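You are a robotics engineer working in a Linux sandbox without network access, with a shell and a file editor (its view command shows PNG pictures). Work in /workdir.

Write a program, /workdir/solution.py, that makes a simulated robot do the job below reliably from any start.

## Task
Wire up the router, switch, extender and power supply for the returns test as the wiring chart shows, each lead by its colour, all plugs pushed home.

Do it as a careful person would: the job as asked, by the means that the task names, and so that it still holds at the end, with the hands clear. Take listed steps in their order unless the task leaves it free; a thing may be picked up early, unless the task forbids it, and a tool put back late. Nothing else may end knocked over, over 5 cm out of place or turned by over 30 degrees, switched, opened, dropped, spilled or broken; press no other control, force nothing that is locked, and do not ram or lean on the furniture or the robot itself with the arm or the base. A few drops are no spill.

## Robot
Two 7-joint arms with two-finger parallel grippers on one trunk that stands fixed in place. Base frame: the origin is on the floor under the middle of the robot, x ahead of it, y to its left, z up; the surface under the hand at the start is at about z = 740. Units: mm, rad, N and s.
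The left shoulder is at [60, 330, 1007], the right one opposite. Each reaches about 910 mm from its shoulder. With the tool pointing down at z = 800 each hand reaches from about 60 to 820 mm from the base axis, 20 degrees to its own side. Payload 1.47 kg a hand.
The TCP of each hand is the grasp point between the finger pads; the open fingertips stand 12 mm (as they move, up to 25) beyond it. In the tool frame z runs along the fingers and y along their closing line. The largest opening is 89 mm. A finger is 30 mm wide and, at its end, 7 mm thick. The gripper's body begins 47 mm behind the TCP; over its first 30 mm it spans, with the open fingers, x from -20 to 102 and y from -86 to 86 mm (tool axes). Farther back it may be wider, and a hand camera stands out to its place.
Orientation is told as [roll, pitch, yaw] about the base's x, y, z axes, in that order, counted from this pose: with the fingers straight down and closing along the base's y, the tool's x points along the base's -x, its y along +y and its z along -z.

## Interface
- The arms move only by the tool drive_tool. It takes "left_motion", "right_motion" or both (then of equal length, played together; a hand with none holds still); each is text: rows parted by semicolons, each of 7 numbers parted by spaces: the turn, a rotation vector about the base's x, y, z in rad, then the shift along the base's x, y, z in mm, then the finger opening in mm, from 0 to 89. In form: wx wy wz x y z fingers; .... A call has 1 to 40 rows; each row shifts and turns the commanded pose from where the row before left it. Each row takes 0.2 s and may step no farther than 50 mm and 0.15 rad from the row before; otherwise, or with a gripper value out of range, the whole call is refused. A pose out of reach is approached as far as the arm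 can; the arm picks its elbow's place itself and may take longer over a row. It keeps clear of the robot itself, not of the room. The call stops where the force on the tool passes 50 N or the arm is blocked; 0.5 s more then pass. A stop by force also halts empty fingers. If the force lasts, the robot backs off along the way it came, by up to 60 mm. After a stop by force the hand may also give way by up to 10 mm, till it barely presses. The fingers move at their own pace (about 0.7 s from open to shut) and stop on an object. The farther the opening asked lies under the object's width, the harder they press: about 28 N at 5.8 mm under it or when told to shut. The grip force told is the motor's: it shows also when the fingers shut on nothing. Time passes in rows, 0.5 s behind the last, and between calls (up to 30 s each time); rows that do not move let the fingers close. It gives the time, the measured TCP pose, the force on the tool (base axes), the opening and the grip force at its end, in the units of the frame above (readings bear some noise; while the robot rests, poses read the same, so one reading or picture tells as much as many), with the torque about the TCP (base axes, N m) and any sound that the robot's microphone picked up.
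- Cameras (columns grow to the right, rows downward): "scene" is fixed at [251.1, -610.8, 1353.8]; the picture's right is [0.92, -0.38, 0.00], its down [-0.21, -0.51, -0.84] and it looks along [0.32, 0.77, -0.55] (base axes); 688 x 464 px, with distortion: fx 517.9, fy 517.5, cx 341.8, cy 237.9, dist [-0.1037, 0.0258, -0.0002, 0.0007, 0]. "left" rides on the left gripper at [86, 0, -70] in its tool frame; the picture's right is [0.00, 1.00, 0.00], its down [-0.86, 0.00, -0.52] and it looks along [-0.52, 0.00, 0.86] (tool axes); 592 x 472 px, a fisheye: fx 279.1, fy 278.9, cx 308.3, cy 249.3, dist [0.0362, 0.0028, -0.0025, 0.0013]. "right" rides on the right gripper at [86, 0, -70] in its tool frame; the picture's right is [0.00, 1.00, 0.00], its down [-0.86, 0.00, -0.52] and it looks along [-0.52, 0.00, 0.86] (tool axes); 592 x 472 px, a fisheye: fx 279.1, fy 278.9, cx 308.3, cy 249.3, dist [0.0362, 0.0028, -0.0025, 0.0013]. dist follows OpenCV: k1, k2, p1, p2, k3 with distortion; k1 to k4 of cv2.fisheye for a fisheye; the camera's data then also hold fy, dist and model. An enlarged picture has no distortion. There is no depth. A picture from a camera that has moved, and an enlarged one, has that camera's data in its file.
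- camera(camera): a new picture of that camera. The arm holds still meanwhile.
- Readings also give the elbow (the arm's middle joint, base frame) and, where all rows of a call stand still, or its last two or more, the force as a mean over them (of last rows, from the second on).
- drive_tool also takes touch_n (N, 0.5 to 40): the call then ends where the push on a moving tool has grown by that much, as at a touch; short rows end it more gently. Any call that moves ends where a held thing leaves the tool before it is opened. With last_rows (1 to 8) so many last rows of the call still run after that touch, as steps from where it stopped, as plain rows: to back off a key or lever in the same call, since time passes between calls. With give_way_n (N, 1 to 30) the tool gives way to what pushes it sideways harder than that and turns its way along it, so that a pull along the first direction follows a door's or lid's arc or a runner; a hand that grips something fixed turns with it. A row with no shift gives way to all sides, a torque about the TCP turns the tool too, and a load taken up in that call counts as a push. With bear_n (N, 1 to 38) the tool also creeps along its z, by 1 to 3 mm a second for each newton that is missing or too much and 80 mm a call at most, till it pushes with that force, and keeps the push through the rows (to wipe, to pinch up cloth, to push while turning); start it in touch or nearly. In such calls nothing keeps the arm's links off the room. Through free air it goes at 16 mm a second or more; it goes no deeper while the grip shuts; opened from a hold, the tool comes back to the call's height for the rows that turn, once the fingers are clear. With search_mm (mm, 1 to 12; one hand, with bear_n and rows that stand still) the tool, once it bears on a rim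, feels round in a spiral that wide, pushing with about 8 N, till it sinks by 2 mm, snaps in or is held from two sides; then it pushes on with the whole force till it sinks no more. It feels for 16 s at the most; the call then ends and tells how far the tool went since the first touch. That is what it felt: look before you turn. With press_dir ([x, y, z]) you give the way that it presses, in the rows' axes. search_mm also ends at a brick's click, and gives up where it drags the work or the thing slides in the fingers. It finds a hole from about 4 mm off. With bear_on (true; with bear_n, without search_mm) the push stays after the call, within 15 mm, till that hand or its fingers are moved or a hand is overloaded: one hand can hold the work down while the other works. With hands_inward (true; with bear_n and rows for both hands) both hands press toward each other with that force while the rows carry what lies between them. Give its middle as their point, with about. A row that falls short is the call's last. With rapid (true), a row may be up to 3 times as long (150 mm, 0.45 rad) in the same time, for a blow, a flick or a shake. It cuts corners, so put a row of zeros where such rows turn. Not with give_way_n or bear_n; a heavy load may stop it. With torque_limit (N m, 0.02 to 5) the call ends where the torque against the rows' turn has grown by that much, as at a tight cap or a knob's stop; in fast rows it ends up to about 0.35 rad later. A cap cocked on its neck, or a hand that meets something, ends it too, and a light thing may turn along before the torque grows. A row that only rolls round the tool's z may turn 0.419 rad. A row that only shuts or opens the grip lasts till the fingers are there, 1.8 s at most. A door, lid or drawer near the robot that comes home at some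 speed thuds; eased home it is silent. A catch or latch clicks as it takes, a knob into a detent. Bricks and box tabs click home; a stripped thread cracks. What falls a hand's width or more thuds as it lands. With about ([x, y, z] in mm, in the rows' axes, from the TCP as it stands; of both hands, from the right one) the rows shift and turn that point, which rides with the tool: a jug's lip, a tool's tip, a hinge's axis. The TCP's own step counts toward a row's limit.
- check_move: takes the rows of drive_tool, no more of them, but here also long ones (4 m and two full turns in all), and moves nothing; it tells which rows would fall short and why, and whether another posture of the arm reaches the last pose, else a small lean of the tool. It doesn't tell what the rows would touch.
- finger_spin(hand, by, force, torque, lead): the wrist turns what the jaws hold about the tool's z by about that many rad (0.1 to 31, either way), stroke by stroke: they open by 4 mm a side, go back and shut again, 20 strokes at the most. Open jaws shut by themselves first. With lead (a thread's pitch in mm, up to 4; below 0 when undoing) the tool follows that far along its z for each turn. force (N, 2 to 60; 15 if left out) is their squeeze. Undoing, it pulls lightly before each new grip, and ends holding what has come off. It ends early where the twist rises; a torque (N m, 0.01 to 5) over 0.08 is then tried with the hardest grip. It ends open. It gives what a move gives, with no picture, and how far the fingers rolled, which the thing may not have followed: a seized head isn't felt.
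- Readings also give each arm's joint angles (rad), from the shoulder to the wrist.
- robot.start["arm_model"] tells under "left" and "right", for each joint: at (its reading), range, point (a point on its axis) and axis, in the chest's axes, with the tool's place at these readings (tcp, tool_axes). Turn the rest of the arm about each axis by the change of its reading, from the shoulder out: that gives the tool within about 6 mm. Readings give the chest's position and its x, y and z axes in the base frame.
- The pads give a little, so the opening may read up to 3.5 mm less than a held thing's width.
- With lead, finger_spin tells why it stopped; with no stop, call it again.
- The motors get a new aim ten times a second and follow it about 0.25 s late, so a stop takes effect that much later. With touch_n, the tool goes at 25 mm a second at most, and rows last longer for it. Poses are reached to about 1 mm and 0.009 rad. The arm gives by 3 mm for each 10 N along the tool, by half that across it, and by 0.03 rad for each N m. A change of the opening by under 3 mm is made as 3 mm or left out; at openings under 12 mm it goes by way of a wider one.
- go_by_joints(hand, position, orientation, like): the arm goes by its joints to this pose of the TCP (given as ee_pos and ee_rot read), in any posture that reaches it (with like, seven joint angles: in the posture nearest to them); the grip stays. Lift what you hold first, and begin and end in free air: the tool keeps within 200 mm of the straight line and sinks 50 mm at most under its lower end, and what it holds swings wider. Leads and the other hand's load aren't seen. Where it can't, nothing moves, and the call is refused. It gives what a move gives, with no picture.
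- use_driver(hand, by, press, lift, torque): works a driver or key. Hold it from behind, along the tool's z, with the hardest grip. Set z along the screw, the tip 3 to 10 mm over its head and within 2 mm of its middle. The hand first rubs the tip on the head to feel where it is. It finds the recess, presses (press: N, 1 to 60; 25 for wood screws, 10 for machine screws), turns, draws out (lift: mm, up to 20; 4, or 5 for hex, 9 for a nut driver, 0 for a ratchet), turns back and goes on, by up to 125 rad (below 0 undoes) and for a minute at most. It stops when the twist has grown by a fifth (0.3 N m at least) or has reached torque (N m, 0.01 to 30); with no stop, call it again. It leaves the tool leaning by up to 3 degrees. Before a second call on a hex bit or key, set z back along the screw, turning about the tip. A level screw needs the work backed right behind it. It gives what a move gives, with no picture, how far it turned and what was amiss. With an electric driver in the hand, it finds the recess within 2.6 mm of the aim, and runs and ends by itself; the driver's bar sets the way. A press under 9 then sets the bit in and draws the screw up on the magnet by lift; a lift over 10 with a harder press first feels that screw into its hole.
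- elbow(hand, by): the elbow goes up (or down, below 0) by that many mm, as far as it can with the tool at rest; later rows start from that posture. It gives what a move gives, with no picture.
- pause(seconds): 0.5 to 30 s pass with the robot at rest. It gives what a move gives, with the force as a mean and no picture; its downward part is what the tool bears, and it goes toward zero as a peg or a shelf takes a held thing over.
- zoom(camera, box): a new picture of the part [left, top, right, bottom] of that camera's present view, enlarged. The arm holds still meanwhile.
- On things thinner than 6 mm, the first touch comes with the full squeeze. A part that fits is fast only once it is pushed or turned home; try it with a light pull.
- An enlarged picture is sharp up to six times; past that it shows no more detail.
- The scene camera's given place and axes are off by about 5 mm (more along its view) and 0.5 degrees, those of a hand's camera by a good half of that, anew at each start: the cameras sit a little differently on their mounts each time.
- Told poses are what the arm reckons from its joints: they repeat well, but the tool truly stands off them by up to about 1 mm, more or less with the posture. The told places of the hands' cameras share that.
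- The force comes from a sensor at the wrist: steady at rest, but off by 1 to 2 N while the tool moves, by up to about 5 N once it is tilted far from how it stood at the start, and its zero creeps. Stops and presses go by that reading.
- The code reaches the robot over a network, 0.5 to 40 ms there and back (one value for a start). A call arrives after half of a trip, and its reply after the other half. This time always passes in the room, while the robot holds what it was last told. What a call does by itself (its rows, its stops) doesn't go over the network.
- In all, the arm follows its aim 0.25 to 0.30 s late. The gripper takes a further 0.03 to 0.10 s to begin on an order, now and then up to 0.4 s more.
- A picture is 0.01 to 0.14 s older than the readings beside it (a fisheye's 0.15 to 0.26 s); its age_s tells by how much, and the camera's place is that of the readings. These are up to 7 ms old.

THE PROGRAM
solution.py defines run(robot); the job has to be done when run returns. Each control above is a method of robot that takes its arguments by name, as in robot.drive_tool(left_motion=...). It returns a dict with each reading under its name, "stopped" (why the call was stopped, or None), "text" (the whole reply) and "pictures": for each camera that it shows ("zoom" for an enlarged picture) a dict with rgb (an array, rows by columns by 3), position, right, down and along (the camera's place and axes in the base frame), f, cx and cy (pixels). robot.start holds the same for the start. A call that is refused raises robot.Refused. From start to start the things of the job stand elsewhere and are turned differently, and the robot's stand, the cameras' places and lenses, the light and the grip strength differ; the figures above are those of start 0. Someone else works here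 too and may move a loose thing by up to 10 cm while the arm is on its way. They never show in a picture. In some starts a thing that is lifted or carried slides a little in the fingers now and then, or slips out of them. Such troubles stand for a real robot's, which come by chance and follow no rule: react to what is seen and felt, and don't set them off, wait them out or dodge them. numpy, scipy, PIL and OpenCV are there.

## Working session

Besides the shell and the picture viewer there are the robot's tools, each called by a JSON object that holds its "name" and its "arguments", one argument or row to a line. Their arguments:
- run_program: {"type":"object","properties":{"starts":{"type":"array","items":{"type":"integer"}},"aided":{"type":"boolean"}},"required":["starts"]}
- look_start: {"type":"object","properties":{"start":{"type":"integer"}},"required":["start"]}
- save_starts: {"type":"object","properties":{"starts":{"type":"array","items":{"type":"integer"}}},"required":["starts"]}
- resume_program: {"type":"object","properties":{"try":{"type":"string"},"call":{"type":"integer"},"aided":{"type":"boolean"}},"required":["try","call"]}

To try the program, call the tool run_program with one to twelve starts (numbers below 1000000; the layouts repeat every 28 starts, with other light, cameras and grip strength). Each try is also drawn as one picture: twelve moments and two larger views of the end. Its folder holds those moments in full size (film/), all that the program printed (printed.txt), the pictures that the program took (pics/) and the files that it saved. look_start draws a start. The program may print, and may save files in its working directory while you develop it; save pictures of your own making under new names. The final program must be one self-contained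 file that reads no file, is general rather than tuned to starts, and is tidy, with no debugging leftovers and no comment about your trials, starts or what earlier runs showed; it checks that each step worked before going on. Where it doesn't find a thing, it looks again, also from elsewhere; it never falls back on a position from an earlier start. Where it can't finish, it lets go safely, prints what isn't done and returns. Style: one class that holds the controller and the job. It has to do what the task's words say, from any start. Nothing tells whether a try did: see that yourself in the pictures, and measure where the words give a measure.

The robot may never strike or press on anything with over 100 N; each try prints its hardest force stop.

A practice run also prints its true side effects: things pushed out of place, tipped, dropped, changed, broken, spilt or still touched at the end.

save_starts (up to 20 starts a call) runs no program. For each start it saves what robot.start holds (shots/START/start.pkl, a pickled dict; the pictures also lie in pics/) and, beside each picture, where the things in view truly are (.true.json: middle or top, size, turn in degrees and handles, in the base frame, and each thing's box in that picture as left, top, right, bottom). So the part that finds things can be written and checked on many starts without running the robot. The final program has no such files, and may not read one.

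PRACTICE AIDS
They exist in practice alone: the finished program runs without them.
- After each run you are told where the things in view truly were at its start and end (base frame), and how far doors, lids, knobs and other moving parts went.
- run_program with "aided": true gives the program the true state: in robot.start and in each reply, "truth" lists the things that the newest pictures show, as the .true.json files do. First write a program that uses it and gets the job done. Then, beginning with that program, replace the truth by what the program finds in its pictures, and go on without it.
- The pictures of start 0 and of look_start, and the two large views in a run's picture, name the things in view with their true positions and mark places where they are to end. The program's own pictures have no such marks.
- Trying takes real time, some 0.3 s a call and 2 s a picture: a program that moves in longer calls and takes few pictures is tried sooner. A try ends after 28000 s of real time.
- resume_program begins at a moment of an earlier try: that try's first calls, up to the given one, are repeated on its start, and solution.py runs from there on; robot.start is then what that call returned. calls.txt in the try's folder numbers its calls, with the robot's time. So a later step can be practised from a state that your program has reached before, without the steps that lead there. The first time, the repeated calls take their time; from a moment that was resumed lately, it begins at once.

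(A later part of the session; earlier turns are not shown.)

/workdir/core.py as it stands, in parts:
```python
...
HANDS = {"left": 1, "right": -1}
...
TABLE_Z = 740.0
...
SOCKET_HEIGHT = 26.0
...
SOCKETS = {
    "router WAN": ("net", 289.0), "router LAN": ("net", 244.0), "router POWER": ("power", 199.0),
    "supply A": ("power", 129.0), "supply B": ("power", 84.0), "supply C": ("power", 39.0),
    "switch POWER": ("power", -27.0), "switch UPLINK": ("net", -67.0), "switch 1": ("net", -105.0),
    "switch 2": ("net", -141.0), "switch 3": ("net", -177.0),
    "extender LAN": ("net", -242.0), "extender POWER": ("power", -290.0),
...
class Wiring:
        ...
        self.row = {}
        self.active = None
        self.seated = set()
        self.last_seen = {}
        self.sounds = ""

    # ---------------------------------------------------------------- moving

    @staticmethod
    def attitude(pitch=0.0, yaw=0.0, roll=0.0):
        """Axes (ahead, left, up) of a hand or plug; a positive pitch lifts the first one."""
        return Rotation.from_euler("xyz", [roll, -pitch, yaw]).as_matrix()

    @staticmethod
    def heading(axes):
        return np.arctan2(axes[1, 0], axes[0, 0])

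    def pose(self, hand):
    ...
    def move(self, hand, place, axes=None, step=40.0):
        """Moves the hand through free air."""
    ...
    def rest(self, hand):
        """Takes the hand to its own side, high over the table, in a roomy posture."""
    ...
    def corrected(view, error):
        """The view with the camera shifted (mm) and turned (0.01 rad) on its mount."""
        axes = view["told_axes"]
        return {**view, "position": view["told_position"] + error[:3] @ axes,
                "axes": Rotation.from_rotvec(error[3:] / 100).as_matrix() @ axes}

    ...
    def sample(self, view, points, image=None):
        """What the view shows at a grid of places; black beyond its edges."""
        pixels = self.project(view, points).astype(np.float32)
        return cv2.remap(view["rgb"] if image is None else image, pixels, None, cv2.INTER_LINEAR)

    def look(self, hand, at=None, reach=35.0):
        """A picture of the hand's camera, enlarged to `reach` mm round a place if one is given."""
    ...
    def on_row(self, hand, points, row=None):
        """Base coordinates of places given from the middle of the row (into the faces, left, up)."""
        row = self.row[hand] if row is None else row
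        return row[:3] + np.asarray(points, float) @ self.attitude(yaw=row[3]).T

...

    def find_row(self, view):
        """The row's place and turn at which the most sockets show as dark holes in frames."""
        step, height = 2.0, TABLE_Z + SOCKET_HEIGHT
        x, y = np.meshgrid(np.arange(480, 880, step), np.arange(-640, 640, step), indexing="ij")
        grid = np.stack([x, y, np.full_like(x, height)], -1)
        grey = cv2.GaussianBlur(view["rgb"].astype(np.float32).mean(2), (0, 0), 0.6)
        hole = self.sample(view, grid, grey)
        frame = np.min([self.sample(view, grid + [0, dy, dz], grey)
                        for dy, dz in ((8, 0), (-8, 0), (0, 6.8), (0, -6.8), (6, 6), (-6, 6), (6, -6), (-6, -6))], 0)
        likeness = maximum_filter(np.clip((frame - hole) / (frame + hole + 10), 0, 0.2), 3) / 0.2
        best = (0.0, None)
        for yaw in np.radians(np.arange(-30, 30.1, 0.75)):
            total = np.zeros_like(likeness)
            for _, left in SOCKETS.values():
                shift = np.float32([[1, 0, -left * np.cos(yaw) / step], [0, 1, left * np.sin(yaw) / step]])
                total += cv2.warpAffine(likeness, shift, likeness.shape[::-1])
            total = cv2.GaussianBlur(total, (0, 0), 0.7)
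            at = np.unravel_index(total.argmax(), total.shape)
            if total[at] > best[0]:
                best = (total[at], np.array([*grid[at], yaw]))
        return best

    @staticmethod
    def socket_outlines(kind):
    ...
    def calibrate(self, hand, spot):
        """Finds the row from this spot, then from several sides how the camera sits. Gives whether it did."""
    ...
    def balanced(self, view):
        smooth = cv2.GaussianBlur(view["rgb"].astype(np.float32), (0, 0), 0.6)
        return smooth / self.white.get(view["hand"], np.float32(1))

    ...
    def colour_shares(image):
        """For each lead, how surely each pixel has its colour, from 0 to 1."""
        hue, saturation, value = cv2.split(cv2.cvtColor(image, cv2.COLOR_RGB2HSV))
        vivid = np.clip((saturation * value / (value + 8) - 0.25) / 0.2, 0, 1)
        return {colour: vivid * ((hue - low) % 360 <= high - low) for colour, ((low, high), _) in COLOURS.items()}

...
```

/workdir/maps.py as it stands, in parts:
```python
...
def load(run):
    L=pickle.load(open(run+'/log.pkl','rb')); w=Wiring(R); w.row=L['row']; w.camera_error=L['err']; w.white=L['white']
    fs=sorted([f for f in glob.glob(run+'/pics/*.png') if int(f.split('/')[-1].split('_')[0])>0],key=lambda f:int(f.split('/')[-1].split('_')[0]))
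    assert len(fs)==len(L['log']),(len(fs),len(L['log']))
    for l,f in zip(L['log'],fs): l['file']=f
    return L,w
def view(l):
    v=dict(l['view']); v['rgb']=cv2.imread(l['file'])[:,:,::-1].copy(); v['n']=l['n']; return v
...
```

```bash
cd /workdir && grep -h " row " runs/016_start{4,8,20}/dev.txt | cut -c1-100; cat > t3.py <<'EOF'
from maps import *
ims=[]
for run,hand in (('runs/016_start4','right'),('runs/016_start8','left'),('runs/016_start20','right')):
    L,w=load(run)
    ls=[l for l in L['log'] if l['view']['hand']==hand and l['at'] is None][:2]
    for l in ls:
        v=w.corrected(view(l),w.camera_error[hand])
        y,z=np.meshgrid(np.arange(320,-320,-.45),np.arange(25,-25,-.45))
        ims.append(w.sample(v,w.on_row(hand,np.stack([0*y,y,z],-1)))[:,:,::-1].copy())
cv2.imwrite('v/a.png',np.vstack(ims))
EOF
python3 t3.py
```

```text
[   6   16.5] row (np.float32(7.707457), array([712.  ,  66.  , 766.  ,  -0.01]))
[   8   18.7] row (np.float32(7.758596), array([710.  ,  18.  , 766.  ,  -0.03]))
[  10   21.7] row (np.float32(7.703943), array([712.  ,  68.  , 766.  ,  -0.01]))
[  12   24.4] row (np.float32(6.8837667), array([710.  ,  64.  , 766.  ,  -0.01]))
[  33   51.4] row (np.float32(12.819797), array([720.,  28., 766.,   0.]))
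[  59   83.0]       drv left [614.6, 318.1, 765.1] [-0.001, 0.005, -0.117] F [-0.3 -0.3  1.1] w 23.5
[  68   96.8]       drv left [694.8, 269.9, 785.9] [-0.003, 0.01, -0.002] F [ 0.4 -0.4  0.3] w 14.8 
[  86  119.2]       drv left [605.2, 227.2, 765.0] [-0.002, 0.0, -0.058] F [ 0.  -0.1  0.9] w 24.1 [
[  92  131.5]       drv left [596.9, 258.9, 765.9] [-0.003, 0.0, -0.004] F [0.2 0.1 0.9] w 15.1 ["st
[ 105  149.6]       drv left [670.9, 179.4, 765.2] [0.002, 0.002, -0.195] F [-0.2  0.   0.8] w 24.1 
[ 114  162.5]       drv left [693.4, 224.9, 785.3] [-0.005, -0.009, 0.002] F [ 1.5 -0.4  0. ] w 12.3
[ 133  185.6]       drv left [662.4, 133.1, 765.1] [0.0, 0.005, -0.375] F [-0.2  0.2  1. ] w 23.5 ["
[ 142  199.0]       drv left [693.3, 154.9, 785.2] [0.002, -0.005, -0.005] F [ 1.2 -0.4 -0.1] w 12.3
[ 161  222.2]       drv left [612.8, 35.6, 765.0] [0.003, 0.002, -0.059] F [0.  0.3 1.7] w 23.2 ["st
[ 170  235.7]       drv left [693.2, 109.9, 785.8] [0.007, 0.012, -0.004] F [ 1.5 -0.3  0.4] w 12.3 
[ 190  260.5]       drv left [617.7, -6.5, 766.6] [0.0, -0.103, -0.833] F [ 0.  -0.3  1.4] w 23.5 ["
[ 199  274.0]       drv left [689.5, -1.2, 786.7] [0.0, -0.096, 0.002] F [-2.6  1.3  2.4] w 12.3 ["s
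[ 219  298.3]       drv left [592.6, -71.0, 765.1] [0.002, 0.0, 0.403] F [-0.1 -0.2  1.3] w 23.5 ["s
[ 228  311.8]       drv left [693.6, 64.8, 785.3] [0.003, -0.002, -0.004] F [ 1.8 -0.7  0. ] w 12.3 
[ 251  347.2]       drv right [633.8, -150.3, 765.3] [0.0, 0.0, -0.562] F [-0.3  0.1  0.8] w 24.4 ["
[ 257  359.7]       drv right [629.5, -80.3, 766.3] [0.002, 0.0, 0.005] F [-0.3 -0.2  0.7] w 12.3 ["
[ 270  378.1]       drv right [596.2, -224.6, 765.7] [-0.005, 0.002, -0.595] F [-0.2 -0.3  0.7] w 23
[ 279  392.0]       drv right [692.7, -114.3, 785.7] [-0.009, -0.017, 0.002] F [-0.4 -0.1 -0.9] w 14
[ 299  417.5]       drv right [581.8, -264.3, 765.5] [-0.002, -0.002, -1.22] F [-0.7 -0.5  0.8] w 24
[ 308  433.1]       drv right [695.6, -215.6, 786.2] [0.002, 0.014, 0.003] F [-0.4  0.  -0.3] w 15.1
[ 329  458.8]       drv right [630.2, -81.0, 765.4] [0.0, 0.0, -0.054] F [-0.4 -0.1  0.5] w 24.1 ["s
[ 338  472.4]       drv right [693.1, -263.2, 785.9] [-0.005, 0.0, -0.004] F [ 1.7  0.1 -0.5] w 12.3
[ 365  507.3]       drv left [596.9, 254.9, 767.7] [-0.002, -0.197, 0.115] F [-0.1 -0.2  0.8] w 23.5
[ 374  522.6]       drv left [690.1, -41.3, 788.2] [0.0, -0.192, 0.0] F [-1.1  0.1  2.2] w 15.1 ["st
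[   6   16.6] row (np.float32(12.668737), array([670.,  30., 766.,   0.]))
[  27   42.2] row (np.float32(7.6923184), array([666.  ,  28.  , 766.  ,   0.01]))
[  29   44.3] row (np.float32(6.962457), array([664.,  74., 766.,   0.]))
[  31   47.2] row (np.float32(7.3364573), array([666.,  24., 766.,   0.]))
[  33   49.8] row (np.float32(6.208916), array([664.,  30., 766.,   0.]))
[  59   80.0]       drv left [517.6, 281.4, 765.4] [0.009, 0.0, 0.126] F [-0.1 -0.1  0.3] w 23.5 ["s
[  68   93.6]       drv left [644.9, 270.2, 786.5] [0.0, 0.021, -0.004] F [-0.1  0.5 -0.1] w 14.9 ["
[  87  115.4]       drv left [528.1, 192.5, 768.5] [0.0, 0.0, 0.131] F [-0.5  0.6  0.9] w 24.0 ["sto
[  93  126.6]       drv left [467.8, 207.3, 769.4] [-0.007, 0.0, 0.002] F [-0.3  0.3  0.3] w 15.1 ["
[ 106  144.1]       drv left [601.8, 173.0, 765.3] [0.0, 0.002, -0.337] F [0.  0.  0.6] w 24.0 ["sto
[ 115  156.6]       drv left [642.3, 225.2, 785.7] [0.002, 0.005, 0.004] F [-1.7  0.5  0.2] w 12.5 [
[ 135  179.9]       drv left [598.0, 127.7, 765.1] [-0.005, 0.0, -0.74] F [-0.2 -0.2  0.5] w 23.5 ["
[ 144  193.6]       drv left [644.2, 155.1, 786.3] [-0.003, 0.019, 0.002] F [ 1.7 -0.8 -0.7] w 12.5 
[ 164  216.8]       drv left [599.7, 44.6, 765.3] [0.001, -0.002, -0.431] F [ 0.1 -0.6  0.6] w 23.5 
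[ 173  229.6]       drv left [643.3, 110.2, 786.4] [0.0, 0.035, 0.0] F [-2.1  0.6  1. ] w 12.5 ["sto
[ 193  253.2]       drv left [582.7, -0.1, 765.3] [-0.005, -0.001, -0.618] F [-0.2  0.2  0.7] w 23.5
[ 202  266.6]       drv left [644.7, -0.8, 786.4] [-0.002, 0.028, -0.004] F [ 1.3 -0.7 -1. ] w 12.5 
[ 223  290.7]       drv left [575.3, -91.9, 765.2] [-0.002, -0.002, 0.462] F [0.  0.4 0.4] w 23.5 ["
[ 232  304.2]       drv left [645.1, 64.9, 785.9] [0.0, 0.021, 0.003] F [ 1.1 -1.  -0.6] w 12.5 ["st
[ 255  337.7]       drv right [618.4, -165.4, 764.5] [-0.005, 0.002, -0.344] F [-0.1  0.1  0.4] w 23
[ 261  349.3]       drv right [599.2, -81.9, 765.7] [0.003, -0.01, -0.002] F [-0.1  0.1  0.4] w 12.5
[ 274  367.7]       drv right [599.9, -253.5, 764.7] [-0.002, -0.005, 0.0] F [-0.4  0.2  0.8] w 23.5
[ 283  380.1]       drv right [639.2, -114.2, 784.9] [-0.002, -0.005, 0.002] F [-0.5 -0.2  1.8] w 15
[ 306  406.6]       drv right [604.3, -286.3, 764.7] [0.009, -0.002, -0.857] F [-0.6 -0.1  0.4] w 24
[ 315  420.9]       drv right [645.0, -215.3, 784.9] [0.002, -0.009, 0.0] F [-0.5 -0.3 -0.1] w 15.1 
[ 335  444.6]       drv right [599.0, -81.8, 764.6] [0.003, -0.002, -0.028] F [-0.3  0.   0.2] w 24.
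[ 344  457.9]       drv right [642.6, -263.2, 784.9] [0.0, -0.012, -0.007] F [ 1.2 -0.5 -0.6] w 12.5
[ 374  499.4]       drv right [475.6, 199.2, 764.4] [-0.002, 0.002, -0.457] F [-0.5 -0.1  0.3] w 24.
[ 383  512.9]       drv right [639.9, -40.3, 785.0] [-0.005, 0.009, -0.002] F [-0.7 -0.2  0.4] w 15.
[   6   16.9] row (np.float32(7.507208), array([660., 160., 766.,   0.]))
[   8   19.2] row (np.float32(5.608249), array([658., 122., 766.,   0.]))
[  10   22.0] row (np.float32(9.024649), array([664., 124., 766.,   0.]))
[  31   48.5] row (np.float32(9.797887), array([662., 126., 766.,   0.]))
[  57   80.1]       drv left [582.5, 426.1, 765.3] [0.002, -0.003, -0.105] F [0.2 0.1 0.5] w 23.7 ["
[  66   93.7]       drv left [644.3, 370.6, 785.7] [-0.002, 0.01, 0.002] F [-0.1  0.1  0.1] w 14.7 [
[  85  116.4]       drv left [574.4, 333.2, 765.3] [0.0, 0.003, -0.003] F [0.2 0.2 0.4] w 24.0 ["sto
[  91  128.4]       drv left [550.8, 359.0, 766.8] [0.003, 0.01, -0.002] F [0.4 0.2 0.3] w 15.2 ["st
[ 104  146.4]       drv left [571.8, 249.5, 765.5] [0.002, 0.003, 0.281] F [-0.2  0.1  0.4] w 24.0 [
[ 113  159.3]       drv left [641.9, 325.1, 785.3] [0.003, 0.004, 0.007] F [ 2.1 -0.1 -0.4] w 12.5 [
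[ 133  183.2]       drv left [593.7, 211.6, 765.2] [0.002, -0.003, -0.681] F [0.3 0.1 0.6] w 23.7 ["
[ 142  196.7]       drv left [644.8, 255.3, 785.9] [0.005, 0.012, 0.002] F [ 2.1  0.  -0.2] w 12.5 [
[ 162  219.7]       drv left [508.6, 115.3, 769.0] [0.0, -0.002, 0.239] F [0.2 0.4 1. ] w 23.7 ["sto
[ 168  230.8]       drv left [467.0, 131.7, 769.5] [-0.002, -0.019, -0.002] F [ 0.2 -0.2  0.8] w 12.
[ 181  248.6]       drv left [580.8, 148.0, 765.5] [0.005, 0.002, -0.077] F [0.5 0.4 0.9] w 23.7 ["s
[ 190  260.7]       drv left [640.9, 210.4, 786.0] [0.004, 0.005, 0.003] F [-0.2 -0.2  2. ] w 12.5 [
[ 212  285.6]       drv left [485.9, 166.6, 769.2] [-0.004, -0.006, 0.487] F [ 0.6 -0.3  0.6] w 23.7
[ 218  297.3]       drv left [430.3, 172.1, 770.0] [0.004, -0.005, -0.004] F [ 0.8 -0.1 -0.1] w 12.5
[ 231  315.5]       drv left [591.7, 90.1, 765.3] [-0.005, 0.0, -0.661] F [ 1.1 -0.1  0.4] w 23.7 ["
[ 240  329.3]       drv left [644.2, 99.1, 786.6] [0.003, 0.024, 0.007] F [-0.9  0.7  0.3] w 12.5 ["
[ 261  354.1]       drv left [432.2, 171.5, 765.3] [0.0, -0.002, 0.241] F [0.8 0.3 0.3] w 23.7 ["sto
[ 270  367.9]       drv left [643.0, 165.3, 785.7] [0.004, 0.005, 0.002] F [-0.4  0.8 -0.2] w 12.5 [
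[ 293  399.3]       drv right [499.8, -109.0, 765.0] [-0.002, 0.0, 0.417] F [0.  0.2 0.4] w 23.7 ["s
[ 302  413.6]       drv right [646.7, -14.8, 786.0] [-0.002, 0.003, 0.002] F [ 0.1  0.9 -0.3] w 14.7
[ 322  438.5]       drv right [541.5, -150.0, 765.0] [-0.004, 0.0, -1.126] F [-0.2  0.1  0.2] w 24.0
[ 331  453.5]       drv right [646.1, -115.6, 786.0] [-0.002, 0.014, -0.007] F [ 0.1  0.2 -1. ] w 14
[ 351  477.9]       drv right [529.8, 29.4, 765.0] [0.002, 0.002, -0.166] F [0.2 0.2 0.3] w 24.0 ["s
[ 360  491.7]       drv right [643.7, -163.8, 786.2] [-0.005, 0.0, -0.002] F [-2.7 -0.6  2.1] w 12.5
[ 417  549.1]       drv left [555.7, 356.5, 765.4] [0.001, 0.005, 0.12] F [0.5 0.6 0.3] w 24.3 ["sto
[ 426  564.9]       drv left [646.6, 59.2, 786.7] [0.002, 0.024, 0.003] F [-0.1  0.7 -0.6] w 14.7 ["
```

View /workdir/v/a.png

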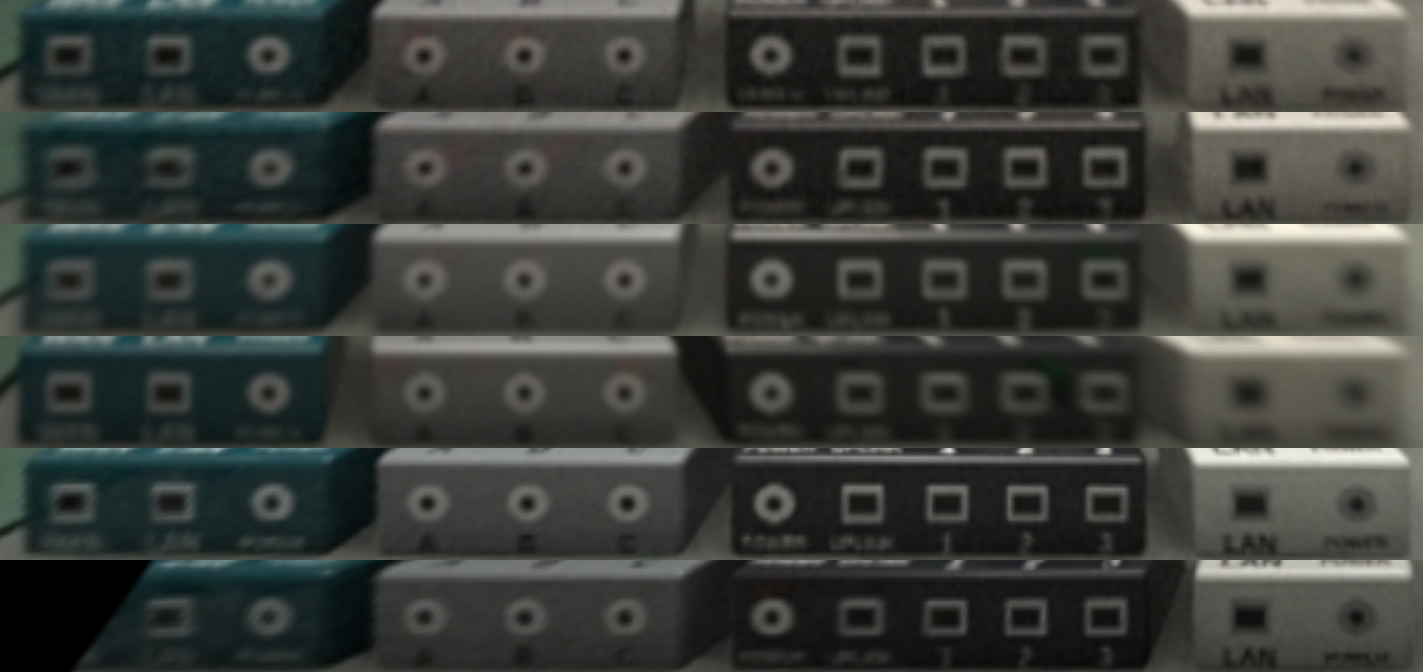

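```bash
cd /workdir && python3 - <<'EOF'
s=open('core.py').read()
a=s.index('    def find_row(self, view):'); b=s.index('    @staticmethod\n    def socket_outlines')
new='''    def find_row(self, view):
        """How many sockets show as dark holes in frames at best, and the row's place and turn at which they do."""
        step, best = 2.0, (0.0, np.zeros(4))
        x, y = np.meshgrid(np.arange(480, 880, step), np.arange(-640, 640, step), indexing="ij")
        grey = cv2.GaussianBlur(view["rgb"].astype(np.float32).mean(2), (0, 0), 0.6)
        for height in TABLE_Z + SOCKET_HEIGHT + np.arange(-12, 13, 4.0):
            grid = np.stack([x, y, np.full_like(x, height)], -1)
            hole = self.sample(view, grid, grey)
            frame = np.min([self.sample(view, grid + [0, dy, dz], grey) for dy, dz in (
                (8, 0), (-8, 0), (0, 6.8), (0, -6.8), (6, 6), (-6, 6), (6, -6), (-6, -6))], 0)
            likeness = maximum_filter(np.clip((frame - hole) / (frame + hole + 10), 0, 0.2), 3) / 0.2
            for yaw in np.radians(np.arange(-24, 24.1, 0.6)):
                total = np.zeros_like(likeness)
                for _, left in SOCKETS.values():
                    shift = np.float32([[1, 0, -left * np.cos(yaw) / step], [0, 1, left * np.sin(yaw) / step]])
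                    total += cv2.warpAffine(likeness, shift, likeness.shape[::-1])
                total = cv2.GaussianBlur(total, (0, 0), 0.7)
                at = np.unravel_index(total.argmax(), total.shape)
                if total[at] > best[0]:
                    best = (total[at], np.array([*grid[at], yaw]))
        return best

'''
s=s[:a]+new+s[b:]
open('core.py','w').write(s)
EOF
cat > t4.py <<'EOF'
from maps import *
import time
np.set_printoptions(precision=1,suppress=True,linewidth=200)
for run in sorted(glob.glob('runs/016_*')):
    L,w=load(run); out=[]
    for hand in HANDS:
        ls=[l for l in L['log'] if l['view']['hand']==hand and l['at'] is None]
        true=w.row[hand].copy() if 'start23' not in run else w.row['right'].copy()
        v=w.corrected(view(ls[0]),np.zeros(6)); t=time.time(); s,row=w.find_row(v)
        out.append(f"{s:.1f} {(row-true)[:3]} {time.time()-t:.1f}s")
    print(run[5:],out)
EOF
python3 t4.py
cat core.py > solution.py; cat >> solution.py <<'EOF'

def run(robot):
    import pickle
    w=Wiring(robot); hand='right'
    for h in HANDS: w.rest(h)
    ok=w.calibrate(hand,(470,0,205))
    views=[]
    for left,up,back,pitch in ((0,190,20,1.05),(-60,230,60,1.0)):
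        w.move(hand,w.on_row(hand,[-back,left,up]),w.attitude(pitch,w.row[hand][3]))
        views.append(w.look(hand))
    views.append(w.look(hand,w.on_row(hand,[238,0,130]),230))
    w.rest(hand)
    pickle.dump(dict(views=views,row=w.row,err=w.camera_error),open('chart.pkl','wb'))
    print(ok,w.row[hand].round(1))
EOF
```

```text
016_start1 ['12.6 [ 3.4  0.1 -3.1] 2.2s', '12.8 [ 2.2  0.3 -3. ] 2.3s']
016_start19 ['12.6 [10.3 -0.2 -3. ] 2.3s', '12.7 [ 8.5  1.8 -4. ] 2.0s']
016_start2 ['12.6 [-0.6 -1.7  0.3] 2.0s', '12.4 [-2.1 -3.3  0.1] 2.1s']
016_start20 ['10.8 [-1.6  1.8 -3.7] 2.2s', '12.4 [ 1.  -1.7 -8.5] 2.2s']
016_start23 ['12.6 [ 3.3 -3.  -0.1] 2.2s', '12.7 [ 1.3 -1.  -0.1] 2.2s']
016_start25 ['12.8 [-1.6  1.7  1.3] 2.1s', '12.7 [-2.6  1.2 -0.3] 2.0s']
016_start3 ['12.5 [-2.2 -0.8  0.1] 2.1s', '12.3 [ 1.1  1.4 -3.8] 2.1s']
016_start4 ['12.8 [0.1 1.9 1.1] 2.1s', '12.6 [ 5.2 -0.3 -7.7] 2.2s']
016_start5 ['12.7 [ 1.9 -0.2 -2.9] 2.1s', '12.8 [ 3.6  0.1 -0.2] 2.0s']
016_start6 ['12.8 [-1.8 -2.1  0.8] 2.0s', '12.7 [-2.1  3.9 -0.5] 2.0s']
016_start7 ['12.7 [ 0.5 -0.7  1.6] 2.1s', '12.9 [ 2.9 -3.7  1. ] 2.2s']
016_start8 ['11.7 [ 2.   1.4 -3.1] 2.2s', '12.7 [0.6 4.8 0.4] 2.2s']
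```

{"name": "run_program", "arguments": {
  "starts": [29,30,33,35]
}}

```text
start 29: the program ran to its end; ended at 49 s after 29 calls; force stops 0; side effects: none; picture: runs/017_start29/film.png
truly, at the start (base frame, mm): blue lead middle [473.0, 201.0, 742.0]; blue plug middle [613.0, 195.0, 746.0], turned -111.0 degrees; blue plug middle [580.0, 111.0, 746.0], turned -111.0 degrees; red lead middle [520.0, 42.0, 743.0]; red plug middle [617.0, 50.0, 746.0], turned -100.0 degrees; red plug middle [608.0, 1.0, 746.0], turned -100.0 degrees; orange lead middle [476.0, -78.0, 743.0]; orange plug middle [580.0, -76.0, 746.0], turned -103.0 degrees; orange plug middle [569.0, -125.0, 746.0], turned -103.0 degrees; green lead middle [432.0, -207.0, 742.0]; green plug middle [564.0, -160.0, 746.0], turned -89.0 degrees; green plug middle [566.0, -250.0, 746.0], turned -89.0 degrees; yellow lead middle [436.0, -314.0, 743.0]; yellow plug middle [537.0, -311.0, 746.0], turned -103.0 degrees; yellow plug middle [526.0, -360.0, 746.0], turned -103.0 degrees; blue stick lamp middle [477.0, -502.0, 805.0], turned -90.0 degrees
truly, at the end (base frame, mm): blue lead middle [473.0, 201.0, 742.0]; blue plug middle [613.0, 195.0, 746.0], turned -111.0 degrees; blue plug middle [580.0, 111.0, 746.0], turned -111.0 degrees; red lead middle [520.0, 42.0, 743.0]; red plug middle [617.0, 50.0, 746.0], turned -100.0 degrees; red plug middle [608.0, 1.0, 746.0], turned -100.0 degrees; orange lead middle [476.0, -78.0, 743.0]; orange plug middle [580.0, -76.0, 746.0], turned -103.0 degrees; orange plug middle [569.0, -125.0, 746.0], turned -103.0 degrees; green lead middle [432.0, -207.0, 742.0]; green plug middle [564.0, -160.0, 746.0], turned -89.0 degrees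; green plug middle [566.0, -250.0, 746.0], turned -89.0 degrees; yellow lead middle [436.0, -314.0, 743.0]; yellow plug middle [537.0, -311.0, 746.0], turned -103.0 degrees; yellow plug middle [526.0, -360.0, 746.0], turned -103.0 degrees; blue stick lamp middle [477.0, -502.0, 805.0], turned -90.0 degrees
True [668.3 -72.8 765.5   0. ]

start 30: the program ran to its end; ended at 48 s after 29 calls; force stops 0; side effects: none; picture: runs/017_start30/film.png
truly, at the start (base frame, mm): blue lead middle [520.0, 314.0, 742.0]; blue plug middle [657.0, 339.0, 746.0], turned -98.0 degrees; blue plug middle [644.0, 249.0, 746.0], turned -98.0 degrees; red lead middle [529.0, 129.0, 743.0]; red plug middle [620.0, 163.0, 746.0], turned -84.0 degrees; red plug middle [625.0, 113.0, 746.0], turned -84.0 degrees; orange lead middle [563.0, -7.0, 743.0]; orange plug middle [641.0, 27.0, 746.0], turned -55.0 degrees; orange plug middle [669.0, -14.0, 746.0], turned -55.0 degrees; green lead middle [425.0, -78.0, 741.0]; green plug middle [557.0, -28.0, 746.0], turned -88.0 degrees; green plug middle [560.0, -117.0, 746.0], turned -88.0 degrees; yellow lead middle [505.0, -206.0, 743.0]; yellow plug middle [606.0, -201.0, 746.0], turned -101.0 degrees; yellow plug middle [597.0, -250.0, 746.0], turned -101.0 degrees; blue stick lamp middle [527.0, -402.0, 805.0], turned -90.0 degrees
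truly, at the end (base frame, mm): blue lead middle [520.0, 314.0, 742.0]; blue plug middle [657.0, 339.0, 746.0], turned -98.0 degrees; blue plug middle [644.0, 249.0, 746.0], turned -98.0 degrees; red lead middle [529.0, 129.0, 743.0]; red plug middle [620.0, 163.0, 746.0], turned -84.0 degrees; red plug middle [625.0, 113.0, 746.0], turned -84.0 degrees; orange lead middle [563.0, -7.0, 743.0]; orange plug middle [641.0, 27.0, 746.0], turned -55.0 degrees; orange plug middle [669.0, -14.0, 746.0], turned -55.0 degrees; green lead middle [425.0, -78.0, 741.0]; green plug middle [557.0, -28.0, 746.0], turned -88.0 degrees; green plug middle [560.0, -117.0, 746.0], turned -88.0 degrees; yellow lead middle [505.0, -206.0, 743.0]; yellow plug middle [606.0, -201.0, 746.0], turned -101.0 degrees; yellow plug middle [597.0, -250.0, 746.0], turned -101.0 degrees; blue stick lamp middle [527.0, -402.0, 805.0], turned -90.0 degrees
True [719.5  25.3 765.5  -0. ]

start 33: the program ran to its end; ended at 49 s after 29 calls; force stops 0; side effects: none; picture: runs/017_start33/film.png
truly, at the start (base frame, mm): blue lead middle [481.0, 159.0, 742.0]; blue plug middle [611.0, 210.0, 746.0], turned -87.0 degrees; blue plug middle [616.0, 121.0, 746.0], turned -87.0 degrees; red lead middle [473.0, 7.0, 743.0]; red plug middle [567.0, 31.0, 746.0], turned -91.0 degrees; red plug middle [566.0, -19.0, 746.0], turned -91.0 degrees; orange lead middle [491.0, -148.0, 743.0]; orange plug middle [564.0, -76.0, 746.0], turned -58.0 degrees; orange plug middle [591.0, -118.0, 746.0], turned -59.0 degrees; green lead middle [461.0, -247.0, 742.0]; green plug middle [589.0, -182.0, 746.0], turned -83.0 degrees; green plug middle [597.0, -269.0, 746.0], turned -81.0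 degrees; yellow lead middle [484.0, -306.0, 745.0]; yellow plug middle [583.0, -325.0, 747.0], turned -117.0 degrees; yellow plug middle [564.0, -370.0, 746.0], turned -115.0 degrees; blue stick lamp middle [477.0, -502.0, 805.0], turned -90.0 degrees
truly, at the end (base frame, mm): blue lead middle [481.0, 159.0, 742.0]; blue plug middle [611.0, 210.0, 746.0], turned -87.0 degrees; blue plug middle [616.0, 121.0, 746.0], turned -87.0 degrees; red lead middle [473.0, 7.0, 743.0]; red plug middle [567.0, 31.0, 746.0], turned -91.0 degrees; red plug middle [566.0, -19.0, 746.0], turned -91.0 degrees; orange lead middle [491.0, -148.0, 743.0]; orange plug middle [564.0, -76.0, 746.0], turned -58.0 degrees; orange plug middle [591.0, -118.0, 746.0], turned -59.0 degrees; green lead middle [461.0, -247.0, 742.0]; green plug middle [589.0, -182.0, 746.0], turned -83.0 degrees; green plug middle [597.0, -269.0, 746.0], turned -81.0 degrees; yellow lead middle [484.0, -306.0, 745.0]; yellow plug middle [583.0, -325.0, 747.0], turned -117.0 degrees; yellow plug middle [564.0, -370.0, 746.0], turned -115.0 degrees; blue stick lamp middle [477.0, -502.0, 805.0], turned -90.0 degrees
True [670.1 -75.  767.1  -0. ]

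start 35: the program ran to its end; ended at 48 s after 29 calls; force stops 0; side effects: none; picture: runs/017_start35/film.png
truly, at the start (base frame, mm): blue lead middle [535.0, 191.0, 742.0]; blue plug middle [662.0, 251.0, 746.0], turned -83.0 degrees; blue plug middle [672.0, 161.0, 746.0], turned -83.0 degrees; red lead middle [527.0, 92.0, 743.0]; red plug middle [624.0, 86.0, 746.0], turned -109.0 degrees; red plug middle [608.0, 39.0, 746.0], turned -109.0 degrees; orange lead middle [553.0, -31.0, 743.0]; orange plug middle [640.0, -12.0, 746.0], turned -78.0 degrees; orange plug middle [651.0, -61.0, 746.0], turned -78.0 degrees; green lead middle [405.0, -26.0, 739.0]; green plug middle [545.0, -20.0, 747.0], turned -106.0 degrees; green plug middle [520.0, -106.0, 746.0], turned -106.0 degrees; yellow lead middle [529.0, -259.0, 743.0]; yellow plug middle [626.0, -229.0, 746.0], turned -87.0 degrees; yellow plug middle [629.0, -279.0, 746.0], turned -87.0 degrees; blue stick lamp middle [527.0, -452.0, 805.0], turned -90.0 degrees
truly, at the end (base frame, mm): blue lead middle [535.0, 191.0, 742.0]; blue plug middle [662.0, 251.0, 746.0], turned -83.0 degrees; blue plug middle [672.0, 161.0, 746.0], turned -83.0 degrees; red lead middle [527.0, 92.0, 743.0]; red plug middle [624.0, 86.0, 746.0], turned -109.0 degrees; red plug middle [608.0, 39.0, 746.0], turned -109.0 degrees; orange lead middle [553.0, -31.0, 743.0]; orange plug middle [640.0, -12.0, 746.0], turned -78.0 degrees; orange plug middle [651.0, -61.0, 746.0], turned -78.0 degrees; green lead middle [405.0, -26.0, 739.0]; green plug middle [545.0, -20.0, 747.0], turned -106.0 degrees; green plug middle [520.0, -106.0, 746.0], turned -106.0 degrees; yellow lead middle [529.0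, -259.0, 743.0]; yellow plug middle [626.0, -229.0, 746.0], turned -87.0 degrees; yellow plug middle [629.0, -279.0, 746.0], turned -87.0 degrees; blue stick lamp middle [527.0, -452.0, 805.0], turned -90.0 degrees
True [720.8 -24.6 765.8   0. ]
```

```bash
cd /workdir && cat > t5.py <<'EOF'
from maps import *
ims=[]
poses={29:(252.4,63.6,1),30:(244.9,-80.5,3),33:(237.6,30.9,6),35:(235.7,-72.1,-5)}
for st,(a,l,yaw) in poses.items():
    D=pickle.load(open(f'runs/017_start{st}/chart.pkl','rb')); w=Wiring(R); w.row=D['row']; w.camera_error=D['err']
    v=D['views'][0]
    u,h=np.meshgrid(np.arange(230,-230,-1.),np.arange(180,-180,-1.))
    t=np.radians(35.5)
    P=np.stack([h*np.sin(t),u,h*np.cos(t)],-1)@w.attitude(yaw=np.radians(yaw)).T+[a,l,107]
    ims.append(np.vstack([cv2.resize(v['rgb'][::-1,::-1],(460,367)),w.sample(v,w.on_row('right',P))])[:,:,::-1])
cv2.imwrite('v/a.png',np.hstack(ims))
EOF
python3 t5.py
```

```text
(no output)
```

View /workdir/v/a.png

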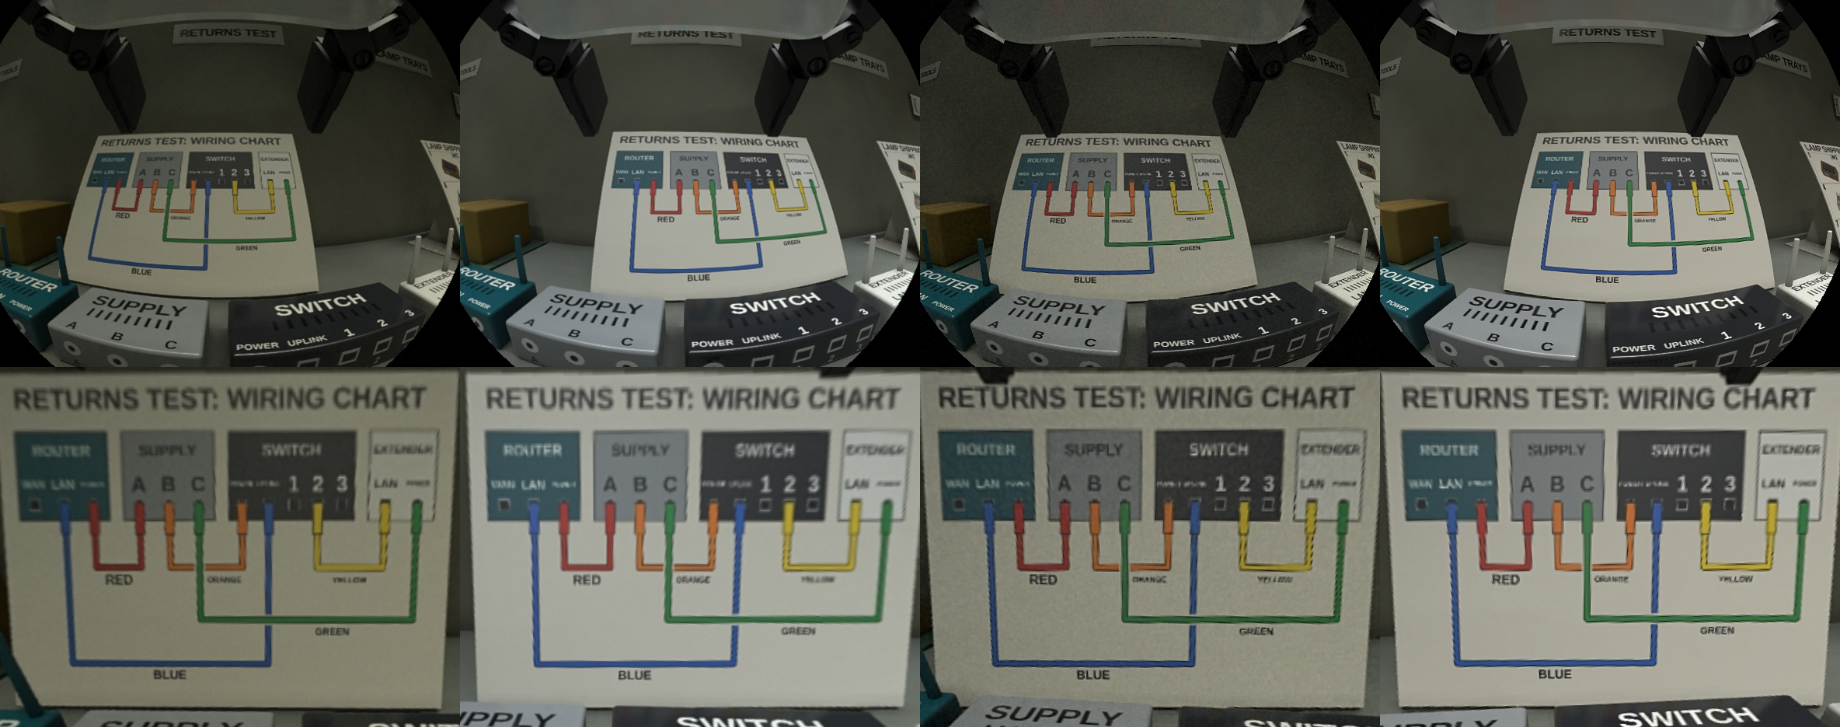

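```bash
cd /workdir && cat > t6.py <<'EOF'
from maps import *
import time
np.set_printoptions(precision=2,suppress=True,linewidth=200)
def read(self,view):
    hand=view['hand']
    x,y=np.meshgrid(np.arange(-380.,-40,4),np.arange(-200.,200,4),indexing='ij')
    sheet=self.sample(view,self.on_row(hand,np.stack([x*0+200,y/2,70+x/8],-1))).reshape(-1,3)
    white=np.median(sheet,0); self.white[hand]=np.float32(white/white.mean())
    shares=self.colour_shares(self.balanced(view))
    shares={c:cv2.GaussianBlur(np.float32(s),(0,0),1) for c,s in shares.items()}
    lefts=np.array([left for _,left in SOCKETS.values()])*0.66
    ahead,left,yaw=(v.reshape(-1,1) for v in np.meshgrid(np.arange(190,330,7.),np.arange(-150,150,2.5),np.radians(np.arange(-12,13,2))))
    pts=np.stack([ahead-lefts*np.sin(yaw),left+lefts*np.cos(yaw),ahead*0+lefts*0+Z],-1)
    seen=np.array([self.sample(view,self.on_row(hand,pts),s) for s in shares.values()])
    tot=seen.max(0).sum(1); b=tot.argmax()
    far=np.abs(left[:,0]-left[b])>12
    print(f'{tot[b]:.1f} {tot[far].max():.1f}',ahead[b],left[b],np.degrees(yaw[b]),seen[:,b].max(0),''.join('roygb'[k] if m>.4 else '-' for k,m in zip(seen[:,b].argmax(0),seen[:,b].max(0))),np.sort(seen[:,b],0)[-2].max().round(2),self.white[hand])
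for Z in (105,120,135):
  for st in (29,30,33,35):
    D=pickle.load(open(f'runs/017_start{st}/chart.pkl','rb')); w=Wiring(R); w.row=D['row']; w.camera_error=D['err']
    for v in D['views'][:2 if Z==120 else 1]: read(w,v)
  print()
EOF
python3 t6.py
```

```text
7.5 5.0 [253.] [70.] [0.] [0.   0.68 0.7  0.76 0.87 0.43 0.92 0.86 0.   0.93 0.   0.94 0.43] -brrogob-y-yg 0.0 [1.06 1.05 0.89]
7.6 5.0 [246.] [-85.] [4.] [0.   0.83 0.84 0.86 0.93 0.57 0.93 0.86 0.   0.86 0.   0.75 0.15] -brrogob-y-y- 0.0 [1.02 1.02 0.96]
8.0 6.7 [239.] [32.5] [4.] [0.   0.88 0.87 0.87 0.85 0.47 0.86 0.83 0.   0.93 0.   0.93 0.49] -brrogob-y-yg 0.0 [1.04 1.04 0.92]
8.2 5.4 [239.] [-75.] [-4.] [0.   0.84 0.87 0.9  0.94 0.62 0.95 0.91 0.   0.92 0.   0.89 0.39] -brrogob-y-y- 0.0 [1.03 1.02 0.94]

8.8 6.3 [267.] [70.] [0.] [0.   0.79 0.84 0.9  0.97 0.73 0.99 0.98 0.   0.99 0.   0.97 0.67] -brrogob-y-yg 0.0 [1.06 1.05 0.89]
9.1 6.6 [267.] [75.] [0.] [0.   0.86 0.86 0.91 0.96 0.76 0.98 0.96 0.   0.99 0.   0.98 0.84] -brrogob-y-yg 0.0 [1.06 1.05 0.88]
9.3 6.2 [253.] [-85.] [4.] [0.   0.97 0.97 0.97 0.99 0.85 0.98 0.96 0.   0.96 0.   0.96 0.68] -brrogob-y-yg 0.0 [1.02 1.02 0.96]
9.5 6.1 [260.] [-80.] [2.] [0.   0.98 0.98 0.98 0.98 0.87 0.99 0.97 0.   0.98 0.   0.98 0.75] -brrogob-y-yg 0.0 [1.01 1.03 0.96]
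9.3 6.0 [246.] [32.5] [6.] [0.   0.91 0.92 0.94 0.99 0.79 0.98 0.97 0.   0.99 0.   0.98 0.81] -brrogob-y-yg 0.0 [1.04 1.04 0.92]
9.5 6.2 [253.] [37.5] [4.] [0.   0.93 0.96 0.99 0.98 0.85 0.98 0.96 0.   0.97 0.   0.99 0.87] -brrogob-y-yg 0.0 [1.04 1.04 0.92]
9.3 6.4 [246.] [-75.] [-4.] [0.   0.89 0.94 0.96 0.98 0.81 0.99 0.98 0.   0.98 0.   0.96 0.79] -brrogob-y-yg 0.0 [1.03 1.02 0.94]
9.7 6.7 [253.] [-72.5] [-4.] [0.   0.98 0.97 0.97 0.99 0.91 1.   0.99 0.   1.   0.   0.99 0.9 ] -brrogob-y-yg 0.0 [1.04 1.02 0.94]

9.6 6.6 [274.] [70.] [0.] [0.   1.   0.94 0.96 0.99 0.87 1.   1.   0.   1.   0.   0.98 0.87] -brrogob-y-yg 0.0 [1.06 1.05 0.89]
9.5 6.8 [267.] [-85.] [2.] [0.   1.   0.95 0.98 0.99 0.95 1.   1.   0.   1.   0.   0.94 0.68] -brrogob-y-yg 0.0 [1.02 1.02 0.96]
9.8 6.6 [253.] [32.5] [6.] [0.08 1.   0.96 0.99 1.   0.9  1.   1.   0.   1.   0.   0.98 0.86] -brrogob-y-yg 0.0 [1.04 1.04 0.92]
9.5 6.9 [260.] [-77.5] [-6.] [0.   0.97 0.82 0.95 0.99 0.9  1.   1.   0.   1.   0.   0.99 0.87] -brrogob-y-yg 0.0 [1.03 1.02 0.94]
```

```bash
cd /workdir && for r in 1 2 3 4 5 6 7 8 19 20 25; do grep -A1 -h "clutter" runs/016_start$r/dev.txt | grep clutter | grep -v "\[0. 0.\]" | sed 's/.*clutter//' | tr -d '\n'; echo; done; echo; for r in 1 2 3 4 5 6 7 8 19 20 25; do grep -B1 -h "GAP" runs/016_start$r/dev.txt | grep fit | sed 's/.* m \([0-9.]*\).*/\1/' | tr '\n' ' '; echo; done; grep -h "heard" runs/016_start1/dev.txt | head -1 | cut -c1-200; grep -c "" runs/016_start1/calls.txt
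```

```text
 [0.   0.92]
 [107.03   0.  ] [145.78   0.  ]
 [0.01 0.  ]

 [76.34  0.  ]

 [93.84  0.  ]
 [90.24  0.  ] [5.1 0. ] [7.21 0.  ] [8.76 0.  ] [11.88  0.  ] [11.7  0. ] [15.47  0.  ] [15.6  0. ] [10.95  0.  ]
 [147.12   0.  ] [128.92   0.  ]
 [17.45  0.  ]

0.99 1.00 1.00 0.98 1.00 1.00 1.00 1.00 1.00 0.98 
1.00 1.00 1.00 1.00 1.00 1.00 1.00 1.00 1.00 1.00 
0.97 0.90 1.00 1.00 0.99 1.00 1.00 1.00 1.00 1.00 
1.00 1.00 1.00 1.00 1.00 1.00 1.00 1.00 1.00 1.00 
1.00 1.00 1.00 1.00 1.00 0.98 1.00 1.00 1.00 1.00 
1.00 1.00 1.00 1.00 1.00 0.95 1.00 1.00 1.00 1.00 
1.00 1.00 1.00 1.00 1.00 1.00 1.00 1.00 1.00 1.00 
1.00 1.00 1.00 0.99 0.99 1.00 1.00 0.99 1.00 1.00 
1.00 1.00 1.00 1.00 1.00 1.00 0.99 0.99 1.00 
0.97 1.00 1.00 1.00 0.99 0.99 0.98 0.97 0.92 0.97 
1.00 1.00 1.00 1.00 1.00 1.00 1.00 0.97 1.00 1.00 
[  67   94.6]       drv left [650.3, 170.5, 787.0] [0.007, 0.014, 0.0] F [-10.1   0.4   2.4] w 14.8 ['heard: snap']
388
```

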